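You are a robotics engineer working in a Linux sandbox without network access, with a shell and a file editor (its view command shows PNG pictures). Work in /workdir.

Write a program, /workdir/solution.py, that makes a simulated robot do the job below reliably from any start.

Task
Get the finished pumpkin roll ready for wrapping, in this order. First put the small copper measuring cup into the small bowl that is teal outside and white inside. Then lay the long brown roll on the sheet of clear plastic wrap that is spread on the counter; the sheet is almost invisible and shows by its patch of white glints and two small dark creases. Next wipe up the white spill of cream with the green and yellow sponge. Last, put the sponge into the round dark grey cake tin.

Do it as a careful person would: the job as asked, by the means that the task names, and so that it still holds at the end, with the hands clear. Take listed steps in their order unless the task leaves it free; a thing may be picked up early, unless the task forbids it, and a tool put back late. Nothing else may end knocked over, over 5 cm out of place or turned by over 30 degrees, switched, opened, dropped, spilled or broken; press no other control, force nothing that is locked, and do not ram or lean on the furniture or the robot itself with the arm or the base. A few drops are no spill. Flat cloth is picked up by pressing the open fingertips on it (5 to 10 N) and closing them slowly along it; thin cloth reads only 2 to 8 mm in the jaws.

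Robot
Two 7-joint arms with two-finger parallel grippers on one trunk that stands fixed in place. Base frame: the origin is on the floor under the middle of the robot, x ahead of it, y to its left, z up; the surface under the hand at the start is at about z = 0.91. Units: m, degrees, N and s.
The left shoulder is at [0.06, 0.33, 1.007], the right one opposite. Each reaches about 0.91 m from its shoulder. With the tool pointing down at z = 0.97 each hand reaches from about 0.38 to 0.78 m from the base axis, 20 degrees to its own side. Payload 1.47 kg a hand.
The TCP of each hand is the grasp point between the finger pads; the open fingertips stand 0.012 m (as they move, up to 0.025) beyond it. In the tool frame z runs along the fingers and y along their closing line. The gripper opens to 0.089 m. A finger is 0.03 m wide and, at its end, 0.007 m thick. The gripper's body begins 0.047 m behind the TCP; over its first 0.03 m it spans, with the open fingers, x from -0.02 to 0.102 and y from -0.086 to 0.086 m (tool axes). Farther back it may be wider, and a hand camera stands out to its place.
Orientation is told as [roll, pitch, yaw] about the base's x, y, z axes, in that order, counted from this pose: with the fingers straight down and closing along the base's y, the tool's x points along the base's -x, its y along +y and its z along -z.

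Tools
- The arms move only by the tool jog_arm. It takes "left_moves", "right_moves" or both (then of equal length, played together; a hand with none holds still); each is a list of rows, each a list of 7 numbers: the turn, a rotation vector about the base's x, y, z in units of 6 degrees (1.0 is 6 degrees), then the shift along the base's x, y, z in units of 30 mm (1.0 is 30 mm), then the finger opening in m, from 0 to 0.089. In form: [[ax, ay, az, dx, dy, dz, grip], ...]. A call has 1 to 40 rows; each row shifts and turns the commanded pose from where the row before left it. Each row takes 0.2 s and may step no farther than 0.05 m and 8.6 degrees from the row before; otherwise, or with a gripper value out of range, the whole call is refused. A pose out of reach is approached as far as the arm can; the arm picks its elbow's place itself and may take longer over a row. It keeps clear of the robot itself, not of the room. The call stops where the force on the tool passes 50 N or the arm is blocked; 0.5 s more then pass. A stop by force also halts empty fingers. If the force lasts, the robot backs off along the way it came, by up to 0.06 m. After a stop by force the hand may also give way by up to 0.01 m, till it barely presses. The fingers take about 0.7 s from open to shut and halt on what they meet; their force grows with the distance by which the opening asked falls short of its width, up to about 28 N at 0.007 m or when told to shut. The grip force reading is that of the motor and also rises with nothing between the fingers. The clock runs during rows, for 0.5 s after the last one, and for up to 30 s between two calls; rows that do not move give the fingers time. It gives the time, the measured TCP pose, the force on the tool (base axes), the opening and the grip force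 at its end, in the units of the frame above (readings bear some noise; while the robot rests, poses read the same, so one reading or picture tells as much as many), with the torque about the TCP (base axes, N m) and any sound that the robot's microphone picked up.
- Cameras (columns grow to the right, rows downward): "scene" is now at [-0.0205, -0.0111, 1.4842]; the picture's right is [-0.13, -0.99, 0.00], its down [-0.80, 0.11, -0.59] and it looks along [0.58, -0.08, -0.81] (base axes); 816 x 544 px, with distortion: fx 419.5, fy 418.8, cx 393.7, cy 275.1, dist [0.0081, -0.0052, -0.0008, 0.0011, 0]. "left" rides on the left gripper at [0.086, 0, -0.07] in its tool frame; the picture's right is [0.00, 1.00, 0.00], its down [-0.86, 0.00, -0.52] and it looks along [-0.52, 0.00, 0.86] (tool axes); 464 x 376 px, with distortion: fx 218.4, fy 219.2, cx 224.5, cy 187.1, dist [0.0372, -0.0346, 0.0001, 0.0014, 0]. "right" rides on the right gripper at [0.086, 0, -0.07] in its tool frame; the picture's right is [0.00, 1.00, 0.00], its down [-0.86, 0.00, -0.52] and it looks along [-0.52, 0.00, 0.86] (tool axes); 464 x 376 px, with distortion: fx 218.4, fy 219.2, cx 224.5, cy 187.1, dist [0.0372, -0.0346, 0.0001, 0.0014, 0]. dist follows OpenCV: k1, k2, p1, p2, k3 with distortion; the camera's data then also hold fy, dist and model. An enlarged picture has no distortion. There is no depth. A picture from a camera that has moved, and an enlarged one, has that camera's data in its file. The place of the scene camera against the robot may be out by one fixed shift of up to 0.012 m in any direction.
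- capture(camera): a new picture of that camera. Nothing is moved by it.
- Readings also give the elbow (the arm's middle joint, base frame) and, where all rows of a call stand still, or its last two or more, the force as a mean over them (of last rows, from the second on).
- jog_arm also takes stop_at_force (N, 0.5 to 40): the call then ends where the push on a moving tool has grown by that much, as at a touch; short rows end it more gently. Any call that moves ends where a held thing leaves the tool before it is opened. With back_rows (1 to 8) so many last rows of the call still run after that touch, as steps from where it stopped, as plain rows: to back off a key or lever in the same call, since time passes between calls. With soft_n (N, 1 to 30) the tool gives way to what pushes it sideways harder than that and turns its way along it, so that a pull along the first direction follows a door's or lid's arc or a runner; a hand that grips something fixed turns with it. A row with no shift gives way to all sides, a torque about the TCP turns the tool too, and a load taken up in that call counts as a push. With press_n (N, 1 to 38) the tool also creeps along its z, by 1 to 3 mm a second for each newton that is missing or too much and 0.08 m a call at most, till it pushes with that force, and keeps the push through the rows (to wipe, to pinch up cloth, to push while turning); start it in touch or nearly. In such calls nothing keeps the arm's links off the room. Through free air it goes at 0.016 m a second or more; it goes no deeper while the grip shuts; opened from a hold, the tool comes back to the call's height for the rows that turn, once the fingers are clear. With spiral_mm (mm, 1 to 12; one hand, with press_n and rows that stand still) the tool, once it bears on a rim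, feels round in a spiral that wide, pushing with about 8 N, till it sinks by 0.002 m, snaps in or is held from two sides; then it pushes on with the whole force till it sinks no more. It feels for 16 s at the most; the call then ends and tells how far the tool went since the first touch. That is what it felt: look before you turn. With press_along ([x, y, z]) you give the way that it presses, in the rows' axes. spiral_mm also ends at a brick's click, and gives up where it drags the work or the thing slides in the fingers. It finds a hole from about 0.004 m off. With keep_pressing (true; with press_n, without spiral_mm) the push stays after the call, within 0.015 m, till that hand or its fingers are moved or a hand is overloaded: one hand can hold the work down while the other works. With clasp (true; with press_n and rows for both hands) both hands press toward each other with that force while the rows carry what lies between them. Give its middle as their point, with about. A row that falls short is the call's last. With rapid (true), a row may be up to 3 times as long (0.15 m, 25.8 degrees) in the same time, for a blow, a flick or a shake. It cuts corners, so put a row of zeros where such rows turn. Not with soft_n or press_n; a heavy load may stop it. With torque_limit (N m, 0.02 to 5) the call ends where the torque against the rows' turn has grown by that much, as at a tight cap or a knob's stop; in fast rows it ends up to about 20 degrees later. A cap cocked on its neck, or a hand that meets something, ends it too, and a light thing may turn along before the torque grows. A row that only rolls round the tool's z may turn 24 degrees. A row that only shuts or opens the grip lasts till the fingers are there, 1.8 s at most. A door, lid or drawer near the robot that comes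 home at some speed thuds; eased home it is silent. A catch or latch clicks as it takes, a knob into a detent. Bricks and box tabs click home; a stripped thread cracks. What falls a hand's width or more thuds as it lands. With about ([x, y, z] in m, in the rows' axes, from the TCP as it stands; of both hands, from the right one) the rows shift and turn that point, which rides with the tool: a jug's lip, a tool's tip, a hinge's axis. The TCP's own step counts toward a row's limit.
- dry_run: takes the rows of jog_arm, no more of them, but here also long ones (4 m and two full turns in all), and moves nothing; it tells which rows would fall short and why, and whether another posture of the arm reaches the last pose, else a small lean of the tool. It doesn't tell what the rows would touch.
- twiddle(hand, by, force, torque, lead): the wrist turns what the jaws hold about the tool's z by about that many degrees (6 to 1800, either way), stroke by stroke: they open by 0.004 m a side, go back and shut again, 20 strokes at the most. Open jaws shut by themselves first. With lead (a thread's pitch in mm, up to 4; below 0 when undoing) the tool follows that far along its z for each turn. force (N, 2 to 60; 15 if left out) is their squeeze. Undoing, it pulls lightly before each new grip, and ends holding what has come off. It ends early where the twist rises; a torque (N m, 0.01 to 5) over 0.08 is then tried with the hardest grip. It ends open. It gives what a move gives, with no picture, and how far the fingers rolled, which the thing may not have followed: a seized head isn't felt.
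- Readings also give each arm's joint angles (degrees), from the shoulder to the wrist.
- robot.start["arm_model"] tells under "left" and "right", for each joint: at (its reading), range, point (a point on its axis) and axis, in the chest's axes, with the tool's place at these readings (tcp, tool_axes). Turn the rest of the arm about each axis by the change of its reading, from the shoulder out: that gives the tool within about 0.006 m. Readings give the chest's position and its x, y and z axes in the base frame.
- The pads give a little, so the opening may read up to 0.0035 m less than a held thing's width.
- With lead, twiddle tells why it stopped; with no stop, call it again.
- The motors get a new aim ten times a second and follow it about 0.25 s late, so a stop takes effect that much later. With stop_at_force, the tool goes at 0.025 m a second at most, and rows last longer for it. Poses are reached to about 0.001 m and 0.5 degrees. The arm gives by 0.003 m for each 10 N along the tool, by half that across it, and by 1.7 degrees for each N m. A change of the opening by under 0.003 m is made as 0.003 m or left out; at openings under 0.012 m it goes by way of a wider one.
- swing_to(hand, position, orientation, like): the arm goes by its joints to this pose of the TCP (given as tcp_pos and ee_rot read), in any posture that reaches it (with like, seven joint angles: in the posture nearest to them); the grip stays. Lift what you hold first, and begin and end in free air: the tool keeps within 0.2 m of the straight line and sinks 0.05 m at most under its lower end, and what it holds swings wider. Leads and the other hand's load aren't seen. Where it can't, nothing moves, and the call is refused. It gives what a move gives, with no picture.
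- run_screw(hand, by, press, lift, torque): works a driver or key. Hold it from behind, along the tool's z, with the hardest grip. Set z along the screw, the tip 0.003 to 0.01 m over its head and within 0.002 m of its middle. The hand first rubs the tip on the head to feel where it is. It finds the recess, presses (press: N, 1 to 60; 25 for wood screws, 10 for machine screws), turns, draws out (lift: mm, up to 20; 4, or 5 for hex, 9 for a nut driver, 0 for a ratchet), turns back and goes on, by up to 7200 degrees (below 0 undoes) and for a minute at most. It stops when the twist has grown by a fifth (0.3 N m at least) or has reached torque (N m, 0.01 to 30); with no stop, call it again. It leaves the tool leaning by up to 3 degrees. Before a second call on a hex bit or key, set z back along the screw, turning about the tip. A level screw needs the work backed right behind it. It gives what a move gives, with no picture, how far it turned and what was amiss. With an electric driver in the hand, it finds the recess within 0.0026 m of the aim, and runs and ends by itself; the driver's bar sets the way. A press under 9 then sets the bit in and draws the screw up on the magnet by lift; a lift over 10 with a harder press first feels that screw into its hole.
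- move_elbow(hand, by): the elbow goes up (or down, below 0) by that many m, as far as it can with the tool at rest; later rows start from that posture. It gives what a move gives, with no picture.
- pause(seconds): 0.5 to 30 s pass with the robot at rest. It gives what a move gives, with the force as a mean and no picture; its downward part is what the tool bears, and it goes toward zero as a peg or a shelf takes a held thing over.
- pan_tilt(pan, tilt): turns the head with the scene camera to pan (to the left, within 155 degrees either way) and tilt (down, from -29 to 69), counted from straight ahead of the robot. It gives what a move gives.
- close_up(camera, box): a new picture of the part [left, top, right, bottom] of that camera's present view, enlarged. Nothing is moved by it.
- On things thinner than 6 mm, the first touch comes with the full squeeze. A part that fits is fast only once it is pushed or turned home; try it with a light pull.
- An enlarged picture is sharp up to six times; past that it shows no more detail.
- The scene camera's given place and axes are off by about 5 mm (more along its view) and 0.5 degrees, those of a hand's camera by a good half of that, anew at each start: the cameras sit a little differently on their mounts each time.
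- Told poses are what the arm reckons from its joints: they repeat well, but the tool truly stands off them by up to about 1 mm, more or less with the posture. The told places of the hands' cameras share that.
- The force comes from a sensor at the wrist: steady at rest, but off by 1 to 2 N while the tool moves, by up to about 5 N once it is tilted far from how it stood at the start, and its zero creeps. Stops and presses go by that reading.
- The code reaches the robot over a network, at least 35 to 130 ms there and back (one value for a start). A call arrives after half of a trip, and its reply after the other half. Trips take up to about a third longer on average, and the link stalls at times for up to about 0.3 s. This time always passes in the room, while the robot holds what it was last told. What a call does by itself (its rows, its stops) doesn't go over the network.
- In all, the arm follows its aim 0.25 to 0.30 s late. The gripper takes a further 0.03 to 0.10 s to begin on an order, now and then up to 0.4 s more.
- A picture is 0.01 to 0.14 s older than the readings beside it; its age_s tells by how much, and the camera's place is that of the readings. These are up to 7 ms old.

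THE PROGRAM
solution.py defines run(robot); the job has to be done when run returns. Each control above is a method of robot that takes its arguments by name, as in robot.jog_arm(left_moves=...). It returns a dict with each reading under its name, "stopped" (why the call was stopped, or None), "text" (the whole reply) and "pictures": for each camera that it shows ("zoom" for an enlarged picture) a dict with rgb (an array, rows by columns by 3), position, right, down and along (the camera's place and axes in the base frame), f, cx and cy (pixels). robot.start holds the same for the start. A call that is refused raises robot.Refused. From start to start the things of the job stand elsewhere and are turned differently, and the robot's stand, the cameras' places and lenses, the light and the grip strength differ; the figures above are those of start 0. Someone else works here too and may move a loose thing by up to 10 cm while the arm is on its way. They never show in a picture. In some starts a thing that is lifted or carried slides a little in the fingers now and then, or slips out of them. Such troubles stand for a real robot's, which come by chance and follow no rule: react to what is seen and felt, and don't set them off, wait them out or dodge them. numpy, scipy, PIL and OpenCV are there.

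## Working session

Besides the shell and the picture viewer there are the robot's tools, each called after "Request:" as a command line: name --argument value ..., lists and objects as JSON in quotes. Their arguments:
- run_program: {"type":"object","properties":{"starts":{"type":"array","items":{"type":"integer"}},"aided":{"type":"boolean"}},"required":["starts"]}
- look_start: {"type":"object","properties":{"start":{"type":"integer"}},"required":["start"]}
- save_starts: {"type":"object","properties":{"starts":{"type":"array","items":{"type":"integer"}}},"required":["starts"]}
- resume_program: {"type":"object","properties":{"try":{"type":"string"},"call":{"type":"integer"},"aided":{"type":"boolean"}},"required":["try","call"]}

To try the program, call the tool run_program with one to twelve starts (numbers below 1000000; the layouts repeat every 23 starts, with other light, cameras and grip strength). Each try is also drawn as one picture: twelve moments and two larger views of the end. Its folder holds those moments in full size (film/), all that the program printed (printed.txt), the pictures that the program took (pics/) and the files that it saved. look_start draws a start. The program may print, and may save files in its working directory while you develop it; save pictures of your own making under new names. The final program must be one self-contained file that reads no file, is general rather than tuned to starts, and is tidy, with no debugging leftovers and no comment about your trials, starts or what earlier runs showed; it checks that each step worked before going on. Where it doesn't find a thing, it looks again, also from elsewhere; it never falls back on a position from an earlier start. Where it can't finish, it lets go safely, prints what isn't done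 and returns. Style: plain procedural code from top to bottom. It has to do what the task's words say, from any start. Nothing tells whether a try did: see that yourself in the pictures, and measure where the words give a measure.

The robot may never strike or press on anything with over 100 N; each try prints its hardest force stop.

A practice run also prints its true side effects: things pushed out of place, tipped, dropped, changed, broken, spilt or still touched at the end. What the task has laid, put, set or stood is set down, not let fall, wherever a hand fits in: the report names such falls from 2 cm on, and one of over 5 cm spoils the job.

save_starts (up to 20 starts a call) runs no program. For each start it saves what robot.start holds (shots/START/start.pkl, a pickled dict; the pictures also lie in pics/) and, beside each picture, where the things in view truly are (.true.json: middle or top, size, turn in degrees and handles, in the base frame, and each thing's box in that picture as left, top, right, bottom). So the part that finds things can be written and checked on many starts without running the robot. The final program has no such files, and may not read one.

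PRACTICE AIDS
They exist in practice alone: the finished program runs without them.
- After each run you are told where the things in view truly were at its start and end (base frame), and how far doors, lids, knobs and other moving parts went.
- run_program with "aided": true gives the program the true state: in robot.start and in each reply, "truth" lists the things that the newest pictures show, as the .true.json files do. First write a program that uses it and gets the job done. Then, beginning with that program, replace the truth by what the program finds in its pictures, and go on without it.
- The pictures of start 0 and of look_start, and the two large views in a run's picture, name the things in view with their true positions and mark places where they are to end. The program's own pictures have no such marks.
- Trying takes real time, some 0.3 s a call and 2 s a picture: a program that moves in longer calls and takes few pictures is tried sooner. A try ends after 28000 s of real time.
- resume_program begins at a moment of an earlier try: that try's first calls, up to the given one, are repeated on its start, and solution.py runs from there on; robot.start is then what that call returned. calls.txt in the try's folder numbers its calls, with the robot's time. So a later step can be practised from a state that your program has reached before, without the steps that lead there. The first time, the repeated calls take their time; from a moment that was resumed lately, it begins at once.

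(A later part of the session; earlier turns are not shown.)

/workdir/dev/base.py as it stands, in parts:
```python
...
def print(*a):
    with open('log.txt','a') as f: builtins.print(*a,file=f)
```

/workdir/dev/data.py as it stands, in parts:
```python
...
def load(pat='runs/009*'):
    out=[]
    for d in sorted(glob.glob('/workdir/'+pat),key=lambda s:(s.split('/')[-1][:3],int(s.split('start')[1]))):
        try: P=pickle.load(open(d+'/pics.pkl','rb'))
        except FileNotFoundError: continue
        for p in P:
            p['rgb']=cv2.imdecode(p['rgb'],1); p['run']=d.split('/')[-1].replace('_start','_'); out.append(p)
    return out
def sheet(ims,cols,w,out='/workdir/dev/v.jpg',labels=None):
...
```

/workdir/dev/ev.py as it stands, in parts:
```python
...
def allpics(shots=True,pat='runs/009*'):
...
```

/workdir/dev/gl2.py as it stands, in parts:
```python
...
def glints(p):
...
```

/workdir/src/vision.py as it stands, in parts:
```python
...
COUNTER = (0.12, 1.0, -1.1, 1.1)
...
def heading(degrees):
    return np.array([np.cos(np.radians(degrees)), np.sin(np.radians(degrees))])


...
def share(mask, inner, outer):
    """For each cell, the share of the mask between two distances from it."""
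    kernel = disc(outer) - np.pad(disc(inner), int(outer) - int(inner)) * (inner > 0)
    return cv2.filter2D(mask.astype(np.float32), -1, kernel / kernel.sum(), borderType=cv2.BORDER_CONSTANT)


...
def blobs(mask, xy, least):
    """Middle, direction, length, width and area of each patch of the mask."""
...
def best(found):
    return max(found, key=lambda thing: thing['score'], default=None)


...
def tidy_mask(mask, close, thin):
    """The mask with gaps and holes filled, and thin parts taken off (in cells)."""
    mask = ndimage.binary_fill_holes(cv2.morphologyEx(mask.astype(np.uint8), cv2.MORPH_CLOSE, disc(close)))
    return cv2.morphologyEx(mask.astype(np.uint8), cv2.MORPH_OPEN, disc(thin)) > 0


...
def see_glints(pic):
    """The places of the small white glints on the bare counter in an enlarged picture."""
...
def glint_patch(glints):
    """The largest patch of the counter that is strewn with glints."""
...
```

```bash
cd /workdir; for s in 2 5 10 14 15 17; do echo "--- $s"; grep -E "wrap |cream|TRUTH|STOP|dry|==" runs/014_start$s/log.txt | cut -c1-200; done
```

```text
--- 2
== put_cup_in_bowl
29 40.4 feel_down/set_height r [0.641, -0.157, 0.953] [0, 20, -163] F [-0.1, -0.2, 0.3] w 0.056 22.4 STOP stopped in row 28 (right hand): the force on the tool changed by as much as was asked; the 
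== lay_roll_on_wrap
   wrap 2218 (array([ 0.408, -0.382]), np.float64(0.111))
   wrap 4635 (array([ 0.412, -0.392]), np.float64(0.121))
54 61.6 feel_down/set_height r [0.377, -0.157, 0.955] [0, 10, -175] F [0.4, -1.4, 2.0] w 0.0887 0.9 STOP stopped in row 16 (right hand): the force on the tool changed by as much as was asked; the 
62 78.8 feel_down/set_height r [0.412, -0.391, 0.964] [0, 10, -175] F [-1.0, 0.3, -2.3] w 0.0557 5.6 STOP stopped in row 16 (right hand): the force on the tool changed by as much as was asked; the 
   TRUTH pumpkin roll [0.415, -0.393, 0.948] -> [0.413, -0.389, 0.945] 
   wrap 5880 (array([ 0.416, -0.377]), np.float64(0.12))
== wipe_spill
96 114.6 feel_down/set_height l [0.349, -0.01, 0.949] [0, 4, 56] F [-0.3, 0.5, 1.3] w 0.0487 5.4 STOP stopped in row 10 (left hand): the force on the tool changed by as much as was asked; the  
   cream cm2 0.0
== put_sponge_in_tin
115 147.1 feel_down/set_height l [0.475, 0.186, 0.952] [0, 6, 161] F [0.3, 0.0, 1.3] w 0.0487 6.5 STOP stopped in row 27 (left hand): the force on the tool changed by as much as was asked; the  
--- 5
== put_cup_in_bowl
29 43.5 feel_down/set_height r [0.73, -0.619, 0.953] [0, 20, 157] F [0.0, -0.1, 0.3] w 0.0561 27.9 STOP stopped in row 28 (right hand): the force on the tool changed by as much as was asked; the 
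33 dry rise right hand would fall short: row 1 (row 1: the arm is stretched; short by 0.072 m and 0.0 degrees; no clear po
34 dry rise right hand would fall short: row 1 (row 1: the arm is stretched; short by 0.092 m and 4.0 degrees; no clear po
35 dry rise right hand would fall short: row 1 (row 1: the arm is stretched; short by 0.043 m and 2.0 degrees; no clear po
== lay_roll_on_wrap
   wrap 1001 (array([ 0.469, -0.758]), np.float64(0.084))
   wrap 1970 (array([ 0.47, -0.74]), np.float64(0.101))
62 80.2 feel_down/set_height r [0.469, -0.741, 0.965] [0, 10, -175] F [-1.1, -0.1, -2.3] w 0.0552 4.8 STOP stopped in row 17 (right hand): the force on the tool changed by as much as was asked; the 
   TRUTH pumpkin roll [0.476, -0.743, 0.948] -> [0.474, -0.74, 0.946] 
   wrap 5009 (array([ 0.478, -0.744]), np.float64(0.091))
== wipe_spill
95 119.9 feel_down/set_height r [0.398, -0.36, 0.949] [0, 4, -110] F [-0.3, -0.1, 1.3] w 0.0483 5.8 STOP stopped in row 10 (right hand): the force on the tool changed by as much as was asked; the 
   cream cm2 0.0
== put_sponge_in_tin
114 150.8 feel_down/set_height r [0.494, -0.061, 0.953] [-1, 6, -149] F [0.1, -0.1, 0.5] w 0.0483 6.2 STOP stopped in row 26 (right hand): the force on the tool changed by as much as was asked; the 
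--- 10
== put_cup_in_bowl
   TRUTH copper measuring cup [0.25, -0.32, 0.928] -> [0.251, -0.332, 0.925] 3
23 30.8 put_cup_in_bowl/set_down_in r [0.264, -0.32, 1.047] [0, 15, -180] F [0.1, 0.0, 0.1] w 0.0435 0.0 STOP stopped in row 5 (right hand): the held thing left the tool; the commanded pose is now the
   TRUTH copper measuring cup [0.251, -0.332, 0.925] -> [0.254, -0.345, 0.925] 0
53 66.5 feel_down/set_height r [0.693, -0.224, 0.954] [0, 20, -170] F [-0.2, 0.4, 0.5] w 0.0555 23.9 STOP stopped in row 27 (right hand): the force on the tool changed by as much as was asked; the 
== lay_roll_on_wrap
   wrap 729 (array([ 0.369, -0.393]), np.float64(0.049))
   wrap 1499 (array([ 0.413, -0.399]), np.float64(0.093))
   wrap 2268 (array([ 0.429, -0.401]), np.float64(0.105))
87 108.6 feel_down/set_height r [0.428, -0.402, 0.965] [0, 10, -174] F [0.5, 0.7, -2.0] w 0.0555 5.4 STOP stopped in row 17 (right hand): the force on the tool changed by as much as was asked; the 
   wrap 4774 (array([ 0.45 , -0.394]), np.float64(0.086))
== wipe_spill
124 147.7 feel_down/set_height l [0.348, -0.014, 0.949] [0, 4, 67] F [0.0, -0.6, 1.1] w 0.0483 5.8 STOP stopped in row 10 (left hand): the force on the tool changed by as much as was asked; the  
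   cream cm2 0.0
== put_sponge_in_tin
143 181.5 feel_down/set_height l [0.482, 0.329, 0.953] [0, 6, 180] F [-0.2, 0.2, 0.9] w 0.0483 5.6 STOP stopped in row 27 (left hand): the force on the tool changed by as much as was asked; the  
--- 14
== put_cup_in_bowl
29 40.7 feel_down/set_height r [0.684, -0.22, 0.952] [0, 20, -170] F [-0.6, -0.4, 0.9] w 0.0556 22.7 STOP stopped in row 28 (right hand): the force on the tool changed by as much as was asked; the 
== lay_roll_on_wrap
   wrap 689 (array([ 0.474, -0.419]), np.float64(0.067))
   wrap 1577 (array([ 0.43 , -0.408]), np.float64(0.101))
   wrap 2622 (array([ 0.43 , -0.405]), np.float64(0.104))
57 65.9 feel_down/set_height r [0.381, -0.159, 0.958] [0, 10, -175] F [-0.7, -1.4, 1.8] w 0.0887 1.1 STOP stopped in row 15 (right hand): the force on the tool changed by as much as was asked; the 
65 84.8 feel_down/set_height r [0.43, -0.404, 0.961] [0, 10, -175] F [-1.0, 0.4, -2.2] w 0.0556 6.4 STOP stopped in row 17 (right hand): the force on the tool changed by as much as was asked; the 
   wrap 4850 (array([ 0.425, -0.398]), np.float64(0.096))
== wipe_spill
99 122.1 feel_down/set_height l [0.346, -0.011, 0.949] [0, 4, 90] F [0.1, -0.1, 1.4] w 0.0488 5.6 STOP stopped in row 10 (left hand): the force on the tool changed by as much as was asked; the  
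   cream cm2 0.0
== put_sponge_in_tin
118 153.3 feel_down/set_height l [0.339, 0.269, 0.954] [0, 6, 168] F [0.6, -0.2, 0.8] w 0.0488 5.6 STOP stopped in row 27 (left hand): the force on the tool changed by as much as was asked; the  
--- 15
== put_cup_in_bowl
29 43.6 feel_down/set_height r [0.679, -0.111, 0.952] [0, 20, -161] F [0.1, 0.1, -0.5] w 0.0562 19.6 STOP stopped in row 28 (right hand): the force on the tool changed by as much as was asked; the 
== lay_roll_on_wrap
   wrap 2188 (array([ 0.424, -0.386]), np.float64(0.12))
   wrap 4360 (array([ 0.427, -0.381]), np.float64(0.129))
54 65.8 feel_down/set_height r [0.375, -0.158, 0.958] [0, 10, -175] F [0.1, -0.8, 2.0] w 0.0889 0.5 STOP stopped in row 16 (right hand): the force on the tool changed by as much as was asked; the 
56 68.3 feel_down/set_height r [0.376, -0.16, 0.952] [0, 10, -175] F [-0.5, -0.4, -0.1] w 0.0889 0.4 STOP stopped in row 6 (right hand): the force on the tool changed by as much as was asked; the  
78 100.0 feel_down/set_height r [0.427, -0.382, 0.962] [0, 10, -175] F [-0.6, 0.0, -2.5] w 0.0554 5.8 STOP stopped in row 17 (right hand): the force on the tool changed by as much as was asked; the 
   wrap 5905 (array([ 0.418, -0.38 ]), np.float64(0.128))
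== wipe_spill
112 140.5 feel_down/set_height l [0.351, -0.012, 0.95] [0, 4, 68] F [-0.2, 0.0, 1.5] w 0.049 5.2 STOP stopped in row 11 (left hand): the force on the tool changed by as much as was asked; the  
   cream cm2 0.0
== put_sponge_in_tin
131 172.2 feel_down/set_height l [0.474, 0.309, 0.955] [0, 6, 177] F [0.4, 0.2, 0.9] w 0.049 5.2 STOP stopped in row 26 (left hand): the force on the tool changed by as much as was asked; the  
--- 17
== put_cup_in_bowl
29 42.8 feel_down/set_height r [0.668, -0.54, 0.953] [0, 20, 161] F [-0.3, -0.1, 0.7] w 0.0556 24.8 STOP stopped in row 27 (right hand): the force on the tool changed by as much as was asked; the 
== lay_roll_on_wrap
   wrap 2208 (array([ 0.441, -0.803]), np.float64(0.123))
   wrap 4377 (array([ 0.471, -0.79 ]), np.float64(0.153))
   wrap 6678 (array([ 0.482, -0.784]), np.float64(0.171))
63 81.6 feel_down/set_height r [0.481, -0.786, 0.962] [0, 10, -174] F [-0.9, 0.3, -1.8] w 0.056 5.0 STOP stopped in row 17 (right hand): the force on the tool changed by as much as was asked; the 
67 dry rise right hand would fall short: row 1 (row 1: the arm is stretched; short by 0.018 m and 0.0 degrees; no clear po
   wrap 6339 (array([ 0.471, -0.776]), np.float64(0.154))
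== wipe_spill
97 120.3 feel_down/set_height r [0.349, -0.414, 0.948] [0, 4, -127] F [-0.5, 0.0, 1.7] w 0.0484 5.8 STOP stopped in row 10 (right hand): the force on the tool changed by as much as was asked; the 
   cream cm2 0.0
== put_sponge_in_tin
116 154.8 feel_down/set_height r [0.484, -0.22, 0.952] [0, 6, -165] F [0.0, 0.3, 1.6] w 0.0484 6.0 STOP stopped in row 26 (right hand): the force on the tool changed by as much as was asked; the 
```

```bash
cd /workdir; cat dev/data.py; cat dev/t4.py; cat dev/ev.py; ls runs/014_start17 runs/014_start17/film; cat runs/014_start17/printed.txt
```

```text
import pickle,glob,cv2,numpy as np
def load(pat='runs/009*'):
    out=[]
    for d in sorted(glob.glob('/workdir/'+pat),key=lambda s:(s.split('/')[-1][:3],int(s.split('start')[1]))):
        try: P=pickle.load(open(d+'/pics.pkl','rb'))
        except FileNotFoundError: continue
        for p in P:
            p['rgb']=cv2.imdecode(p['rgb'],1); p['run']=d.split('/')[-1].replace('_start','_'); out.append(p)
    return out
def sheet(ims,cols,w,out='/workdir/dev/v.jpg',labels=None):
    R=[]
    for k,im in enumerate(ims):
        if im.ndim==2: im=np.dstack([im]*3)
        im=np.ascontiguousarray(np.clip(im,0,255).astype(np.uint8)[...,::-1]); im=cv2.resize(im,(w,int(im.shape[0]*w/im.shape[1])),interpolation=cv2.INTER_AREA)
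        if labels: cv2.putText(im,str(labels[k]),(3,13),0,.42,(0,255,255),1)
        R.append(im)
    H=max(i.shape[0] for i in R); n=-(-len(R)//cols); W=np.zeros((n*H,cols*w,3),np.uint8)
    for k,i in enumerate(R): W[k//cols*H:k//cols*H+i.shape[0],k%cols*w:k%cols*w+w]=i
    cv2.imwrite(out,W,[1,92])
from ev import *
P=allpics(False); ims=[];lab=[]
for p in P:
    if p['tag'] not in('wrapz','surveyz'): continue
    w=[t for k,t in p['all'].items() if 'wrap' in k][0]; W=np.array(w['own_corners'])[:,:2]; c=np.array(w['centre'][:2])
    g=V.see_glints(p); b=V.glint_patch(g)
    v=np.zeros((300,300,3),np.uint8); px=lambda q:np.c_[(c[1]-q[:,1])*500+150,(c[0]-q[:,0])*500+150].astype(np.int32)
    if b:
        for q in px(b['points']): cv2.circle(v,(int(q[0]),int(q[1])),2,(0,70,0),-1)
        print(p['run'],p['tag'],p['rgb'].shape,len(g),np.round((b['xy']-c)*1e3),np.round((b['points'].mean(0)-c)*1e3),round(b['yaw']),b['size'].round(2),round(b['area'],3))
    for q in px(g): cv2.circle(v,(int(q[0]),int(q[1])),1,(255,255,255),-1)
    cv2.polylines(v,[px(W)],True,(255,0,0),1); ims.append(v); lab.append(p['run']+p['tag'])
print(w)
sheet(ims,6,300,labels=lab)
import sys,pickle,json,time; sys.path.insert(0,'/workdir/src')
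from data import *
import vision as V
def allpics(shots=True,pat='runs/009*'):
    P=load(pat)
    for run in set(p['run'] for p in P):
        T={}
        for p in P:
            if p['run']==run: T.update({t['name']:t for t in p['truth']})
        for p in P:
            if p['run']==run: p['all']=T
    if shots:
      for s in range(40):
        d=pickle.load(open(f'/workdir/shots/{s}/start.pkl','rb')); T={}
        for ss in (s%23,s%23+23):
          if ss<40:
            for c in ['scene','left','right']:
                for t in json.load(open(f'/workdir/shots/{ss}/pics/000_{c}.true.json'))['things']: T.setdefault(t['name'],t)
        for c in ['scene','left','right']:
            p=dict(d['pictures'][c]); p.update(run='s%d'%s,cam=c,tag='start',all=T,truth=json.load(open(f'/workdir/shots/{s}/pics/000_{c}.true.json'))['things']); P.append(p)
    return P
KEY=dict(cup='cup',bowl='cereal',tin='tin',roll='roll',sponge='sponge',spill='roll')
def truth(p,name):
    t=[t for k,t in p['all'].items() if KEY[name] in k]
    if not t: return None
    t=t[0]; c=np.array(t['centre'][:2]); yaw=t.get('yaw',0)
    if name=='cup': c=c-.009*V.heading(yaw)
    if name=='spill': c=c+[-.035,.14]
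    return c,yaw,t
if __name__=='__main__':
    name=sys.argv[1]; P=allpics(); good=[];bad=[];miss=[]; t0=time.time()
    for p in P:
        t=truth(p,name)
        if t is None: continue
        r=getattr(V,'see_'+name)(p,V.COUNTER)
        u,v=V.project(p,np.r_[t[0],.95]); H,W=p['rgb'].shape[:2]; vis=any(KEY[name] in k['name'] for k in p['truth']) and 25<u<W-25 and 25<v<(H-25 if p['cam']=='scene' else 215)
        tag=p['run']+' '+p['cam']+' '+p['tag']
        if r is None:
            if vis: miss.append(tag)
            continue
        e=r['xy']-t[0]; ex={k:round(float(v),3) for k,v in r.items() if np.ndim(v)==0}
        if 'size' in r: ex['size']=np.round(r['size'],3).tolist()
        if name=='cup': ex['dyaw']=round((r['yaw']-t[1]+180)%360-180)
        (good if np.linalg.norm(e)<.035 else bad).append((tag,np.round(e*1e3,1),ex,np.round(r['xy'],2),vis))
    print('good',len(good),'bad',len(bad),'miss',miss,'t',(time.time()-t0)/len(P))
    print('own looks'); [print('  ',*g[:3]) for g in good if g[0].endswith(name)]
    print('lowest'); [print('  ',*g[:3]) for g in sorted(good,key=lambda g:g[2]['score'])[:8]]
    print('worst'); [print('  ',*g[:3]) for g in sorted(good,key=lambda g:-np.linalg.norm(g[1]))[:4]]
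    print('bad'); [print('  ',g[0],g[3],g[2],g[4]) for g in sorted(bad,key=lambda g:-g[2]['score'])[:12]]
runs/014_start17:
calls.txt
film
film.png
log.txt
pics
pics.pkl
printed.txt
solution.py

runs/014_start17/film:
00_0s.png
01_9s.png
02_21s.png
03_43s.png
04_55s.png
05_67s.png
06_82s.png
07_94s.png
08_109s.png
09_136s.png
10_155s.png
11_164s.png
All four steps are done.
```

```bash
cd /workdir/dev; cat > t5.py <<'E'
from ev import *
P=[p for p in load('runs/014*') if p['zoom'] and 'roll' in p['ctx']]
ims=[];lab=[]
for p in P:
    w=[t for k,t in p['all'].items() if 'wrap' in k][0]; W=np.array(w['own_corners'])[:,:2]; c=np.array(w['centre'][:2])
    g=V.see_glints(p); b=V.glint_patch(g)
    v=np.zeros((300,300,3),np.uint8); px=lambda q:np.c_[(c[1]-q[:,1])*400+150,(c[0]-q[:,0])*400+150].astype(np.int32)
    if b:
        for q in px(b['points']): cv2.circle(v,(int(q[0]),int(q[1])),2,(0,70,0),-1)
    for q in px(g): cv2.circle(v,(int(q[0]),int(q[1])),0,(255,255,255),-1)
    cv2.polylines(v,[px(W)],True,(255,0,0),1); ims.append(v); lab.append(p['run'])
print(w)
sheet(ims,6,300,labels=lab)
p=[p for p in P if p['run']=='014_17'][2]
cv2.imwrite('w.png',p['rgb'][...,::-1])
E
python t5.py
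```

```text
{'name': 'plastic wrap sheet', 'centre': [0.425, -0.796, 0.91], 'corners': [[0.605, -0.945, 0.91], [0.605, -0.72, 0.91], [0.245, -0.645, 0.91], [0.299, -0.943, 0.915]], 'top_z': 0.916, 'own_corners': [[0.245, -0.645, 0.91], [0.312, -0.895, 0.91], [0.605, -0.945, 0.91], [0.536, -0.727, 0.91]], 'lies_open': 0.96}
```

View /workdir/dev/v.jpg

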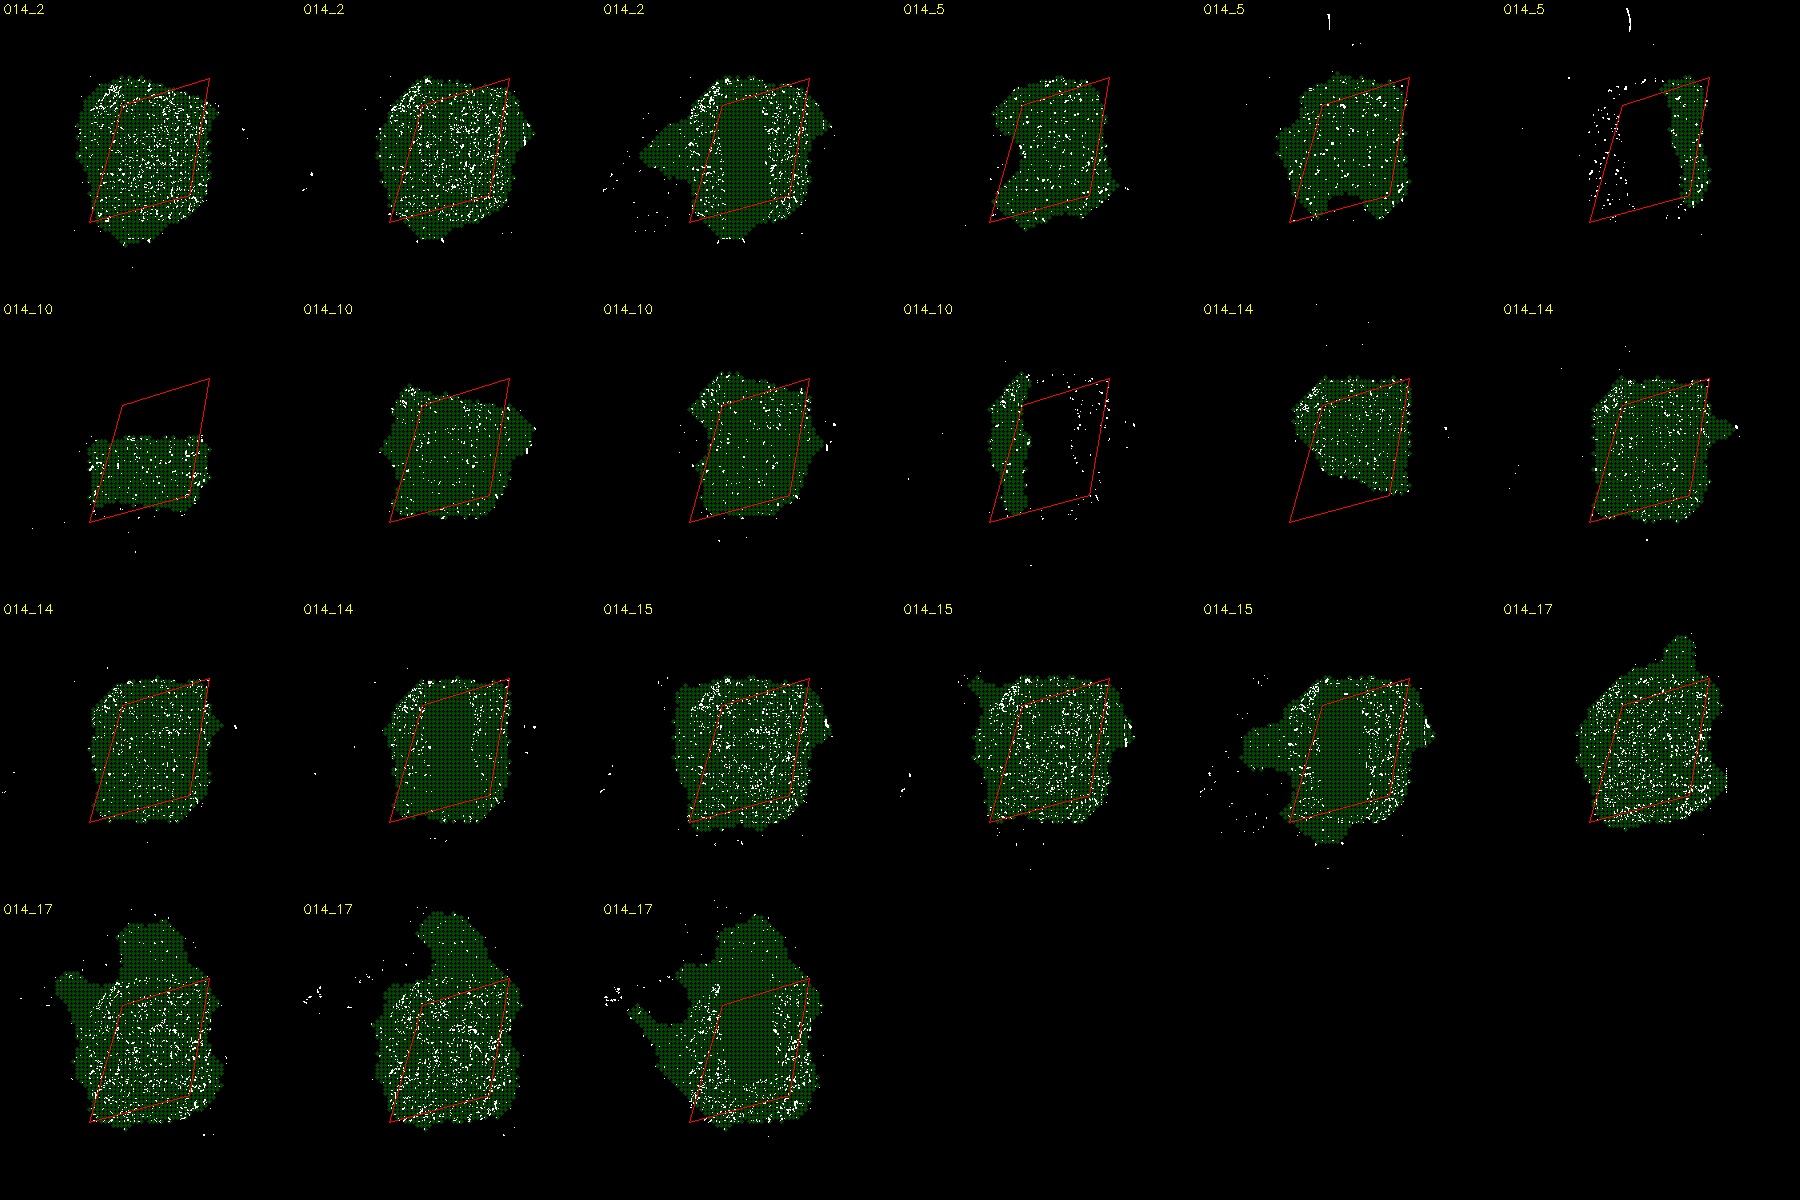

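View /workdir/dev/w.png

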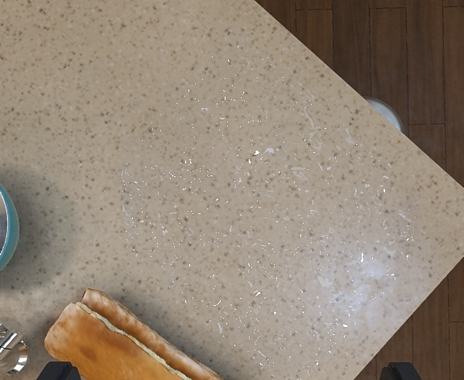

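```bash
cd /workdir/dev; cat > t5.py <<'E'
from ev import *
from vision import *
P=[p for p in load('runs/014*')+load('runs/012*') if p['zoom'] and 'roll' in p['ctx']]
P+=[p for p in allpics(False) if p['tag']=='wrapz']
def glint_patch(glints, hidden=np.zeros((0,2)), k=0.3):
    cell = 0.005
    edges = np.arange(COUNTER[0], COUNTER[1], cell), np.arange(COUNTER[2], COUNTER[3], cell)
    xy = np.dstack(np.meshgrid(edges[0][1:], edges[1][1:], indexing='ij')) - cell / 2
    density = share(np.histogram2d(*glints.T, edges)[0] > 0, 0, 9)
    strewn = density > max(k * density.max(), 0.02)
    strewn |= np.histogram2d(*hidden.T, edges)[0] > 0
    return best({**blob, 'xy': blob['points'].mean(axis=0), 'score': blob['area']}
                for blob in blobs(tidy_mask(strewn, 10, 8), xy, 0.01))
ims=[];lab=[]; acc={}
for p in P:
    w=[t for k,t in p['all'].items() if 'wrap' in k][0]; W=np.array(w['corners'])[:,:2]; c=np.array(w['centre'][:2])
    r=[t for k,t in p['all'].items() if 'roll' in k][0]
    g=V.see_glints(p); hid=np.zeros((0,2))
    if np.linalg.norm(r['centre'][:2]-c)<.1:
        a,b_=np.meshgrid(np.arange(-.125,.125,.002),np.arange(-.04,.04,.002)); hid=r['centre'][:2]+a.reshape(-1,1)*heading(r['yaw'])+b_.reshape(-1,1)*heading(r['yaw']+90)
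    else:
        g=acc[p['run']]=np.vstack([acc.get(p['run'],np.zeros((0,2))),g])
    s=''
    for k in (.2,.3,.25):
        b=glint_patch(g,hid,k); s+=' | '+str(b and (np.round((b['xy']-c)*1e3),round(float(b['area']),3)))
    print(p['run'],len(hid)>0,len(g),s)
    v=np.zeros((220,220,3),np.uint8); px=lambda q:np.c_[(c[1]-q[:,1])*330+110,(c[0]-q[:,0])*330+110].astype(np.int32)
    if b:
        for q in px(b['points']): cv2.circle(v,(int(q[0]),int(q[1])),1,(0,70,0),-1)
    for q in px(g): cv2.circle(v,(int(q[0]),int(q[1])),0,(255,255,255),-1)
    cv2.polylines(v,[px(c+np.array([[.18,.15],[.18,-.15],[-.18,-.15],[-.18,.15]]))],True,(255,0,0),1); ims.append(v); lab.append(p['run'])
sheet(ims,8,220,labels=lab)
E
python t5.py
```

```text
014_2 False 2218  | (array([-8.,  2.]), 0.113) | (array([-4., -3.]), 0.095) | (array([-4., -2.]), 0.103)
014_2 False 4635  | (array([-7., -0.]), 0.122) | (array([-5., -4.]), 0.106) | (array([-6., -2.]), 0.113)Traceback (most recent call last):
  File "/workdir/dev/t5.py", line 20, in <module>
    a,b_=np.meshgrid(np.arange(-.125,.125,.002),np.arange(-.04,.04,.002)); hid=r['centre'][:2]+a.reshape(-1,1)*heading(r['yaw'])+b_.reshape(-1,1)*heading(r['yaw']+90)
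                                                                                                                       ~^^^^^^^
KeyError: 'yaw'
```

```bash
cd /workdir/dev; sed -i "s/r\['yaw'\]/5/g" t5.py; python t5.py
```

```text
014_2 False 2218  | (array([-8.,  2.]), 0.113) | (array([-4., -3.]), 0.095) | (array([-4., -2.]), 0.103)
014_2 False 4635  | (array([-7., -0.]), 0.122) | (array([-5., -4.]), 0.106) | (array([-6., -2.]), 0.113)
014_2 True 1741  | (array([9., 2.]), 0.116) | (array([11.,  0.]), 0.103) | (array([11.,  1.]), 0.109)
014_5 False 1001  | (array([ -0., -12.]), 0.109) | (array([  3., -16.]), 0.091) | (array([  0., -15.]), 0.099)
014_5 False 1970  | (array([-0., -3.]), 0.116) | (array([ 4., -5.]), 0.1) | (array([ 3., -5.]), 0.109)
014_5 True 748  | (array([8., 1.]), 0.116) | (array([6., 2.]), 0.102) | (array([7., 2.]), 0.106)
014_10 False 729  | (array([-53.,  -1.]), 0.064) | (array([-50.,  -4.]), 0.051) | (array([-53.,  -3.]), 0.059)
014_10 False 1499  | (array([-14.,   3.]), 0.108) | (array([-13.,   2.]), 0.094) | (array([-13.,   2.]), 0.101)
014_10 False 2268  | (array([-1., -3.]), 0.117) | (array([ 2., -4.]), 0.101) | (array([ 1., -4.]), 0.107)
014_10 True 588  | (array([45., -3.]), 0.085) | (array([53.,  8.]), 0.06) | (array([52.,  5.]), 0.068)
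014_14 False 689  | (array([ 58., -13.]), 0.076) | (array([62., -7.]), 0.063) | (array([ 60., -10.]), 0.069)
014_14 False 1577  | (array([ 26., -15.]), 0.096) | (array([ 39., -13.]), 0.075) | (array([ 35., -15.]), 0.084)
014_14 False 2622  | (array([ 13., -12.]), 0.105) | (array([ 24., -14.]), 0.084) | (array([ 17., -13.]), 0.096)
014_14 True 873  | (array([20., -4.]), 0.1) | (array([35., -1.]), 0.075) | (array([30., -4.]), 0.085)
014_15 False 2188  | (array([-2.,  0.]), 0.121) | (array([ 3., -5.]), 0.101) | (array([ 1., -2.]), 0.111)
014_15 False 4360  | (array([-1., -3.]), 0.127) | (array([ 1., -5.]), 0.108) | (array([ 1., -3.]), 0.117)
014_15 True 1725  | (array([-1., -8.]), 0.133) | (array([ 1., -7.]), 0.117) | (array([-1., -7.]), 0.123)
014_17 False 2208  | (array([ 0., -7.]), 0.129) | (array([-4., -7.]), 0.115) | (array([-2., -7.]), 0.122)
014_17 False 4377  | (array([-2., -3.]), 0.129) | (array([-5., -3.]), 0.115) | (array([-4., -3.]), 0.122)
014_17 False 6678  | (array([-3., -2.]), 0.13) | (array([-5., -1.]), 0.116) | (array([-4., -1.]), 0.123)
014_17 True 1833  | (array([-9., -0.]), 0.123) | (array([-11.,   0.]), 0.109) | (array([-10.,  -0.]), 0.117)
012_0 False 1203  | (array([ 23., -12.]), 0.098) | (array([ 22., -12.]), 0.083) | (array([ 22., -13.]), 0.089)
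012_0 False 2665  | (array([ 13., -14.]), 0.112) | (array([ 19., -15.]), 0.09) | (array([ 17., -14.]), 0.098)
012_0 True 1114  | (array([ 6., -2.]), 0.12) | (array([16., -3.]), 0.098) | (array([ 8., -2.]), 0.11)
009_1 False 3232  | (array([-14.,   1.]), 0.118) | (array([-13.,  -3.]), 0.104) | (array([-14.,  -1.]), 0.111)
009_2 False 2697  | (array([-10.,   0.]), 0.116) | (array([-7., -5.]), 0.1) | (array([-8., -2.]), 0.108)
009_5 False 1420  | (array([4., 3.]), 0.111) | (array([6., 3.]), 0.096) | (array([5., 3.]), 0.105)
009_6 False 3197  | (array([-14.,  -3.]), 0.117) | (array([-16.,   2.]), 0.098) | (array([-17.,   3.]), 0.107)
009_8 False 2593  | (array([-1., -6.]), 0.113) | (array([  7., -12.]), 0.092) | (array([ 3., -9.]), 0.103)
009_10 False 1188  | (array([13., -5.]), 0.092) | (array([32., -5.]), 0.067) | (array([21., -7.]), 0.079)
009_12 False 2569  | (array([-5., -0.]), 0.111) | (array([-2., -3.]), 0.096) | (array([-2., -2.]), 0.103)
009_14 False 1555  | (array([-8., -7.]), 0.098) | (array([-4., -6.]), 0.08) | (array([-6., -6.]), 0.089)
009_17 False 2804  | (array([-4.,  3.]), 0.126) | (array([-4.,  3.]), 0.113) | (array([-3.,  3.]), 0.12)
009_20 False 2740  | (array([-11.,   4.]), 0.117) | (array([-11.,   3.]), 0.099) | (array([-11.,   4.]), 0.108)
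```

```bash
cd /workdir; sed -n '/== lay_roll/,/== wipe/p' runs/014_start15/log.txt | cut -c1-190 | tail -48; grep -h "see " runs/014*/log.txt | awk '{print $2}' | sort | uniq -c
```

```text
== lay_roll_on_wrap
38 53.5 look_at/travel r [0.427, -0.377, 1.286] [0, 4, 173] F [-0.6, 0.2, 0.1] w 0.0889 0.0  
   wrap 2188 (array([ 0.424, -0.386]), np.float64(0.12))
41 54.8 look_at/travel r [0.428, -0.387, 1.284] [0, 5, 171] F [-0.5, -0.6, 0.1] w 0.0889 0.1  
   wrap 4360 (array([ 0.427, -0.381]), np.float64(0.129))
44 57.0 look_at/travel r [0.376, -0.165, 1.216] [0, 3, -152] F [-0.3, 0.2, -0.2] w 0.0889 0.0  
   see roll {'xy': [0.377, -0.154], 'yaw': 4.899, 'size': [0.247, 0.084], 'area': 0.018, 'score': 0.833} err [-3.   7.2]
48 59.2 reach_round/come_down_to r [0.377, -0.154, 1.081] [0, 10, -175] F [0.0, -0.1, -0.2] w 0.0889 0.1  
   see roll {'xy': [0.375, -0.158], 'yaw': 5.274, 'size': [0.243, 0.079], 'area': 0.017, 'score': 0.845} err [-4.9  2.7]
52 60.4 reach_round/home_in r [0.376, -0.158, 1.081] [0, 10, -175] F [-0.2, -0.1, 0.2] w 0.0889 0.1  
53 62.0 reach_round/set_height r [0.376, -0.158, 0.996] [0, 10, -175] F [-0.3, -0.1, -0.6] w 0.0889 0.0  
54 65.8 feel_down/set_height r [0.375, -0.158, 0.958] [0, 10, -175] F [0.1, -0.8, 2.0] w 0.0889 0.5 STOP stopped in row 16 (right hand): the force on the tool changed by as much as was asked
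55 66.6 lay_roll_on_wrap/reach_round r [0.375, -0.16, 0.96] [0, 10, -175] F [-0.1, -0.1, 0.7] w 0.0889 0.3  
56 68.3 feel_down/set_height r [0.376, -0.16, 0.952] [0, 10, -175] F [-0.5, -0.4, -0.1] w 0.0889 0.4 STOP stopped in row 6 (right hand): the force on the tool changed by as much as was asked
57 69.2 reach_round/release/set_fingers r [0.376, -0.16, 0.952] [0, 10, -175] F [-0.4, -0.4, -0.1] w 0.0889 0.0  
58 70.9 release/set_height r [0.376, -0.161, 1.04] [0, 10, -175] F [0.4, -0.3, -0.3] w 0.0889 0.2  
59 71.7 reach_round/release/set_fingers r [0.376, -0.16, 1.04] [0, 10, -175] F [0.1, 0.0, -0.1] w 0.0889 0.1  
61 73.5 travel/rise r [0.376, -0.16, 1.18] [0, 10, -175] F [0.2, -0.2, -0.5] w 0.0889 0.2  
62 75.1 look_at/travel r [0.372, -0.16, 1.214] [0, 4, -151] F [-0.3, 0.2, -0.4] w 0.0889 0.1  
   see roll {'xy': [0.374, -0.154], 'yaw': 4.686, 'size': [0.239, 0.084], 'area': 0.018, 'score': 0.812} err [-6.4  7.9]
66 77.5 reach_round/come_down_to r [0.373, -0.154, 1.08] [0, 10, -175] F [0.1, -0.2, -0.1] w 0.0889 0.2  
   see roll {'xy': [0.376, -0.159], 'yaw': 5.194, 'size': [0.245, 0.079], 'area': 0.017, 'score': 0.847} err [-3.8  3.4]
70 78.7 reach_round/home_in r [0.376, -0.158, 1.08] [0, 10, -175] F [-0.2, -0.6, -0.2] w 0.0889 0.0  
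71 80.4 reach_round/set_height r [0.376, -0.158, 0.994] [0, 10, -175] F [-0.2, -0.1, 0.0] w 0.0889 0.0  
72 84.4 feel_down/set_height r [0.376, -0.159, 0.945] [0, 10, -175] F [0.3, -0.3, 2.0] w 0.0889 0.0  
73 87.2 g/lay_roll_on_wrap/set_fingers r [0.377, -0.159, 0.946] [0, 10, -175] F [-0.9, -1.4, 3.9] w 0.0662 5.6  
74 88.5 lay_roll_on_wrap/set_height r [0.376, -0.159, 0.955] [0, 10, -175] F [-0.6, -0.1, -4.6] w 0.0652 3.3  
75 90.5 g/lay_roll_on_wrap/set_fingers r [0.376, -0.159, 0.956] [0, 10, -175] F [-0.6, -0.3, -1.8] w 0.0565 6.9  
76 92.0 lay_roll_on_wrap/carry r [0.376, -0.159, 1.004] [0, 10, -175] F [-0.3, 0.2, -7.9] w 0.0554 5.2  
77 95.9 lay_roll_on_wrap/carry r [0.428, -0.382, 1.004] [0, 10, -175] F [0.4, -0.4, -8.0] w 0.0551 4.5  
78 100.0 feel_down/set_height r [0.427, -0.382, 0.962] [0, 10, -175] F [-0.6, 0.0, -2.5] w 0.0554 5.8 STOP stopped in row 17 (right hand): the force on the tool changed by as much as was ask
79 101.7 lay_roll_on_wrap/release/set_fingers r [0.427, -0.382, 0.962] [0, 10, -175] F [0.0, -0.1, -0.3] w 0.0889 0.1  
80 103.9 release/set_height r [0.427, -0.382, 1.038] [0, 10, -175] F [0.2, -0.5, 0.0] w 0.0889 0.1  
81 105.6 lay_roll_on_wrap/release/set_fingers r [0.427, -0.381, 1.039] [0, 10, -175] F [0.1, -0.5, -0.1] w 0.0889 0.1  
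83 107.3 travel/rise r [0.428, -0.381, 1.178] [0, 10, -175] F [0.4, 0.1, -0.8] w 0.0889 0.0  
84 108.4 look_at/travel r [0.416, -0.379, 1.212] [0, 5, 172] F [0.2, 0.2, 0.1] w 0.0889 0.1  
   see roll {'xy': [0.432, -0.377], 'yaw': 4.764, 'size': [0.241, 0.082], 'area': 0.017, 'score': 0.805} err [1.7 4.4]
86 109.6 look_at/travel r [0.428, -0.381, 1.282] [0, 5, 172] F [-0.1, -0.5, -0.9] w 0.0889 0.0  
   wrap 5905 (array([ 0.418, -0.38 ]), np.float64(0.128))
== wipe_spill
     38 bowl
     39 cup
     38 roll
     24 spill
     37 sponge
     42 tin
```

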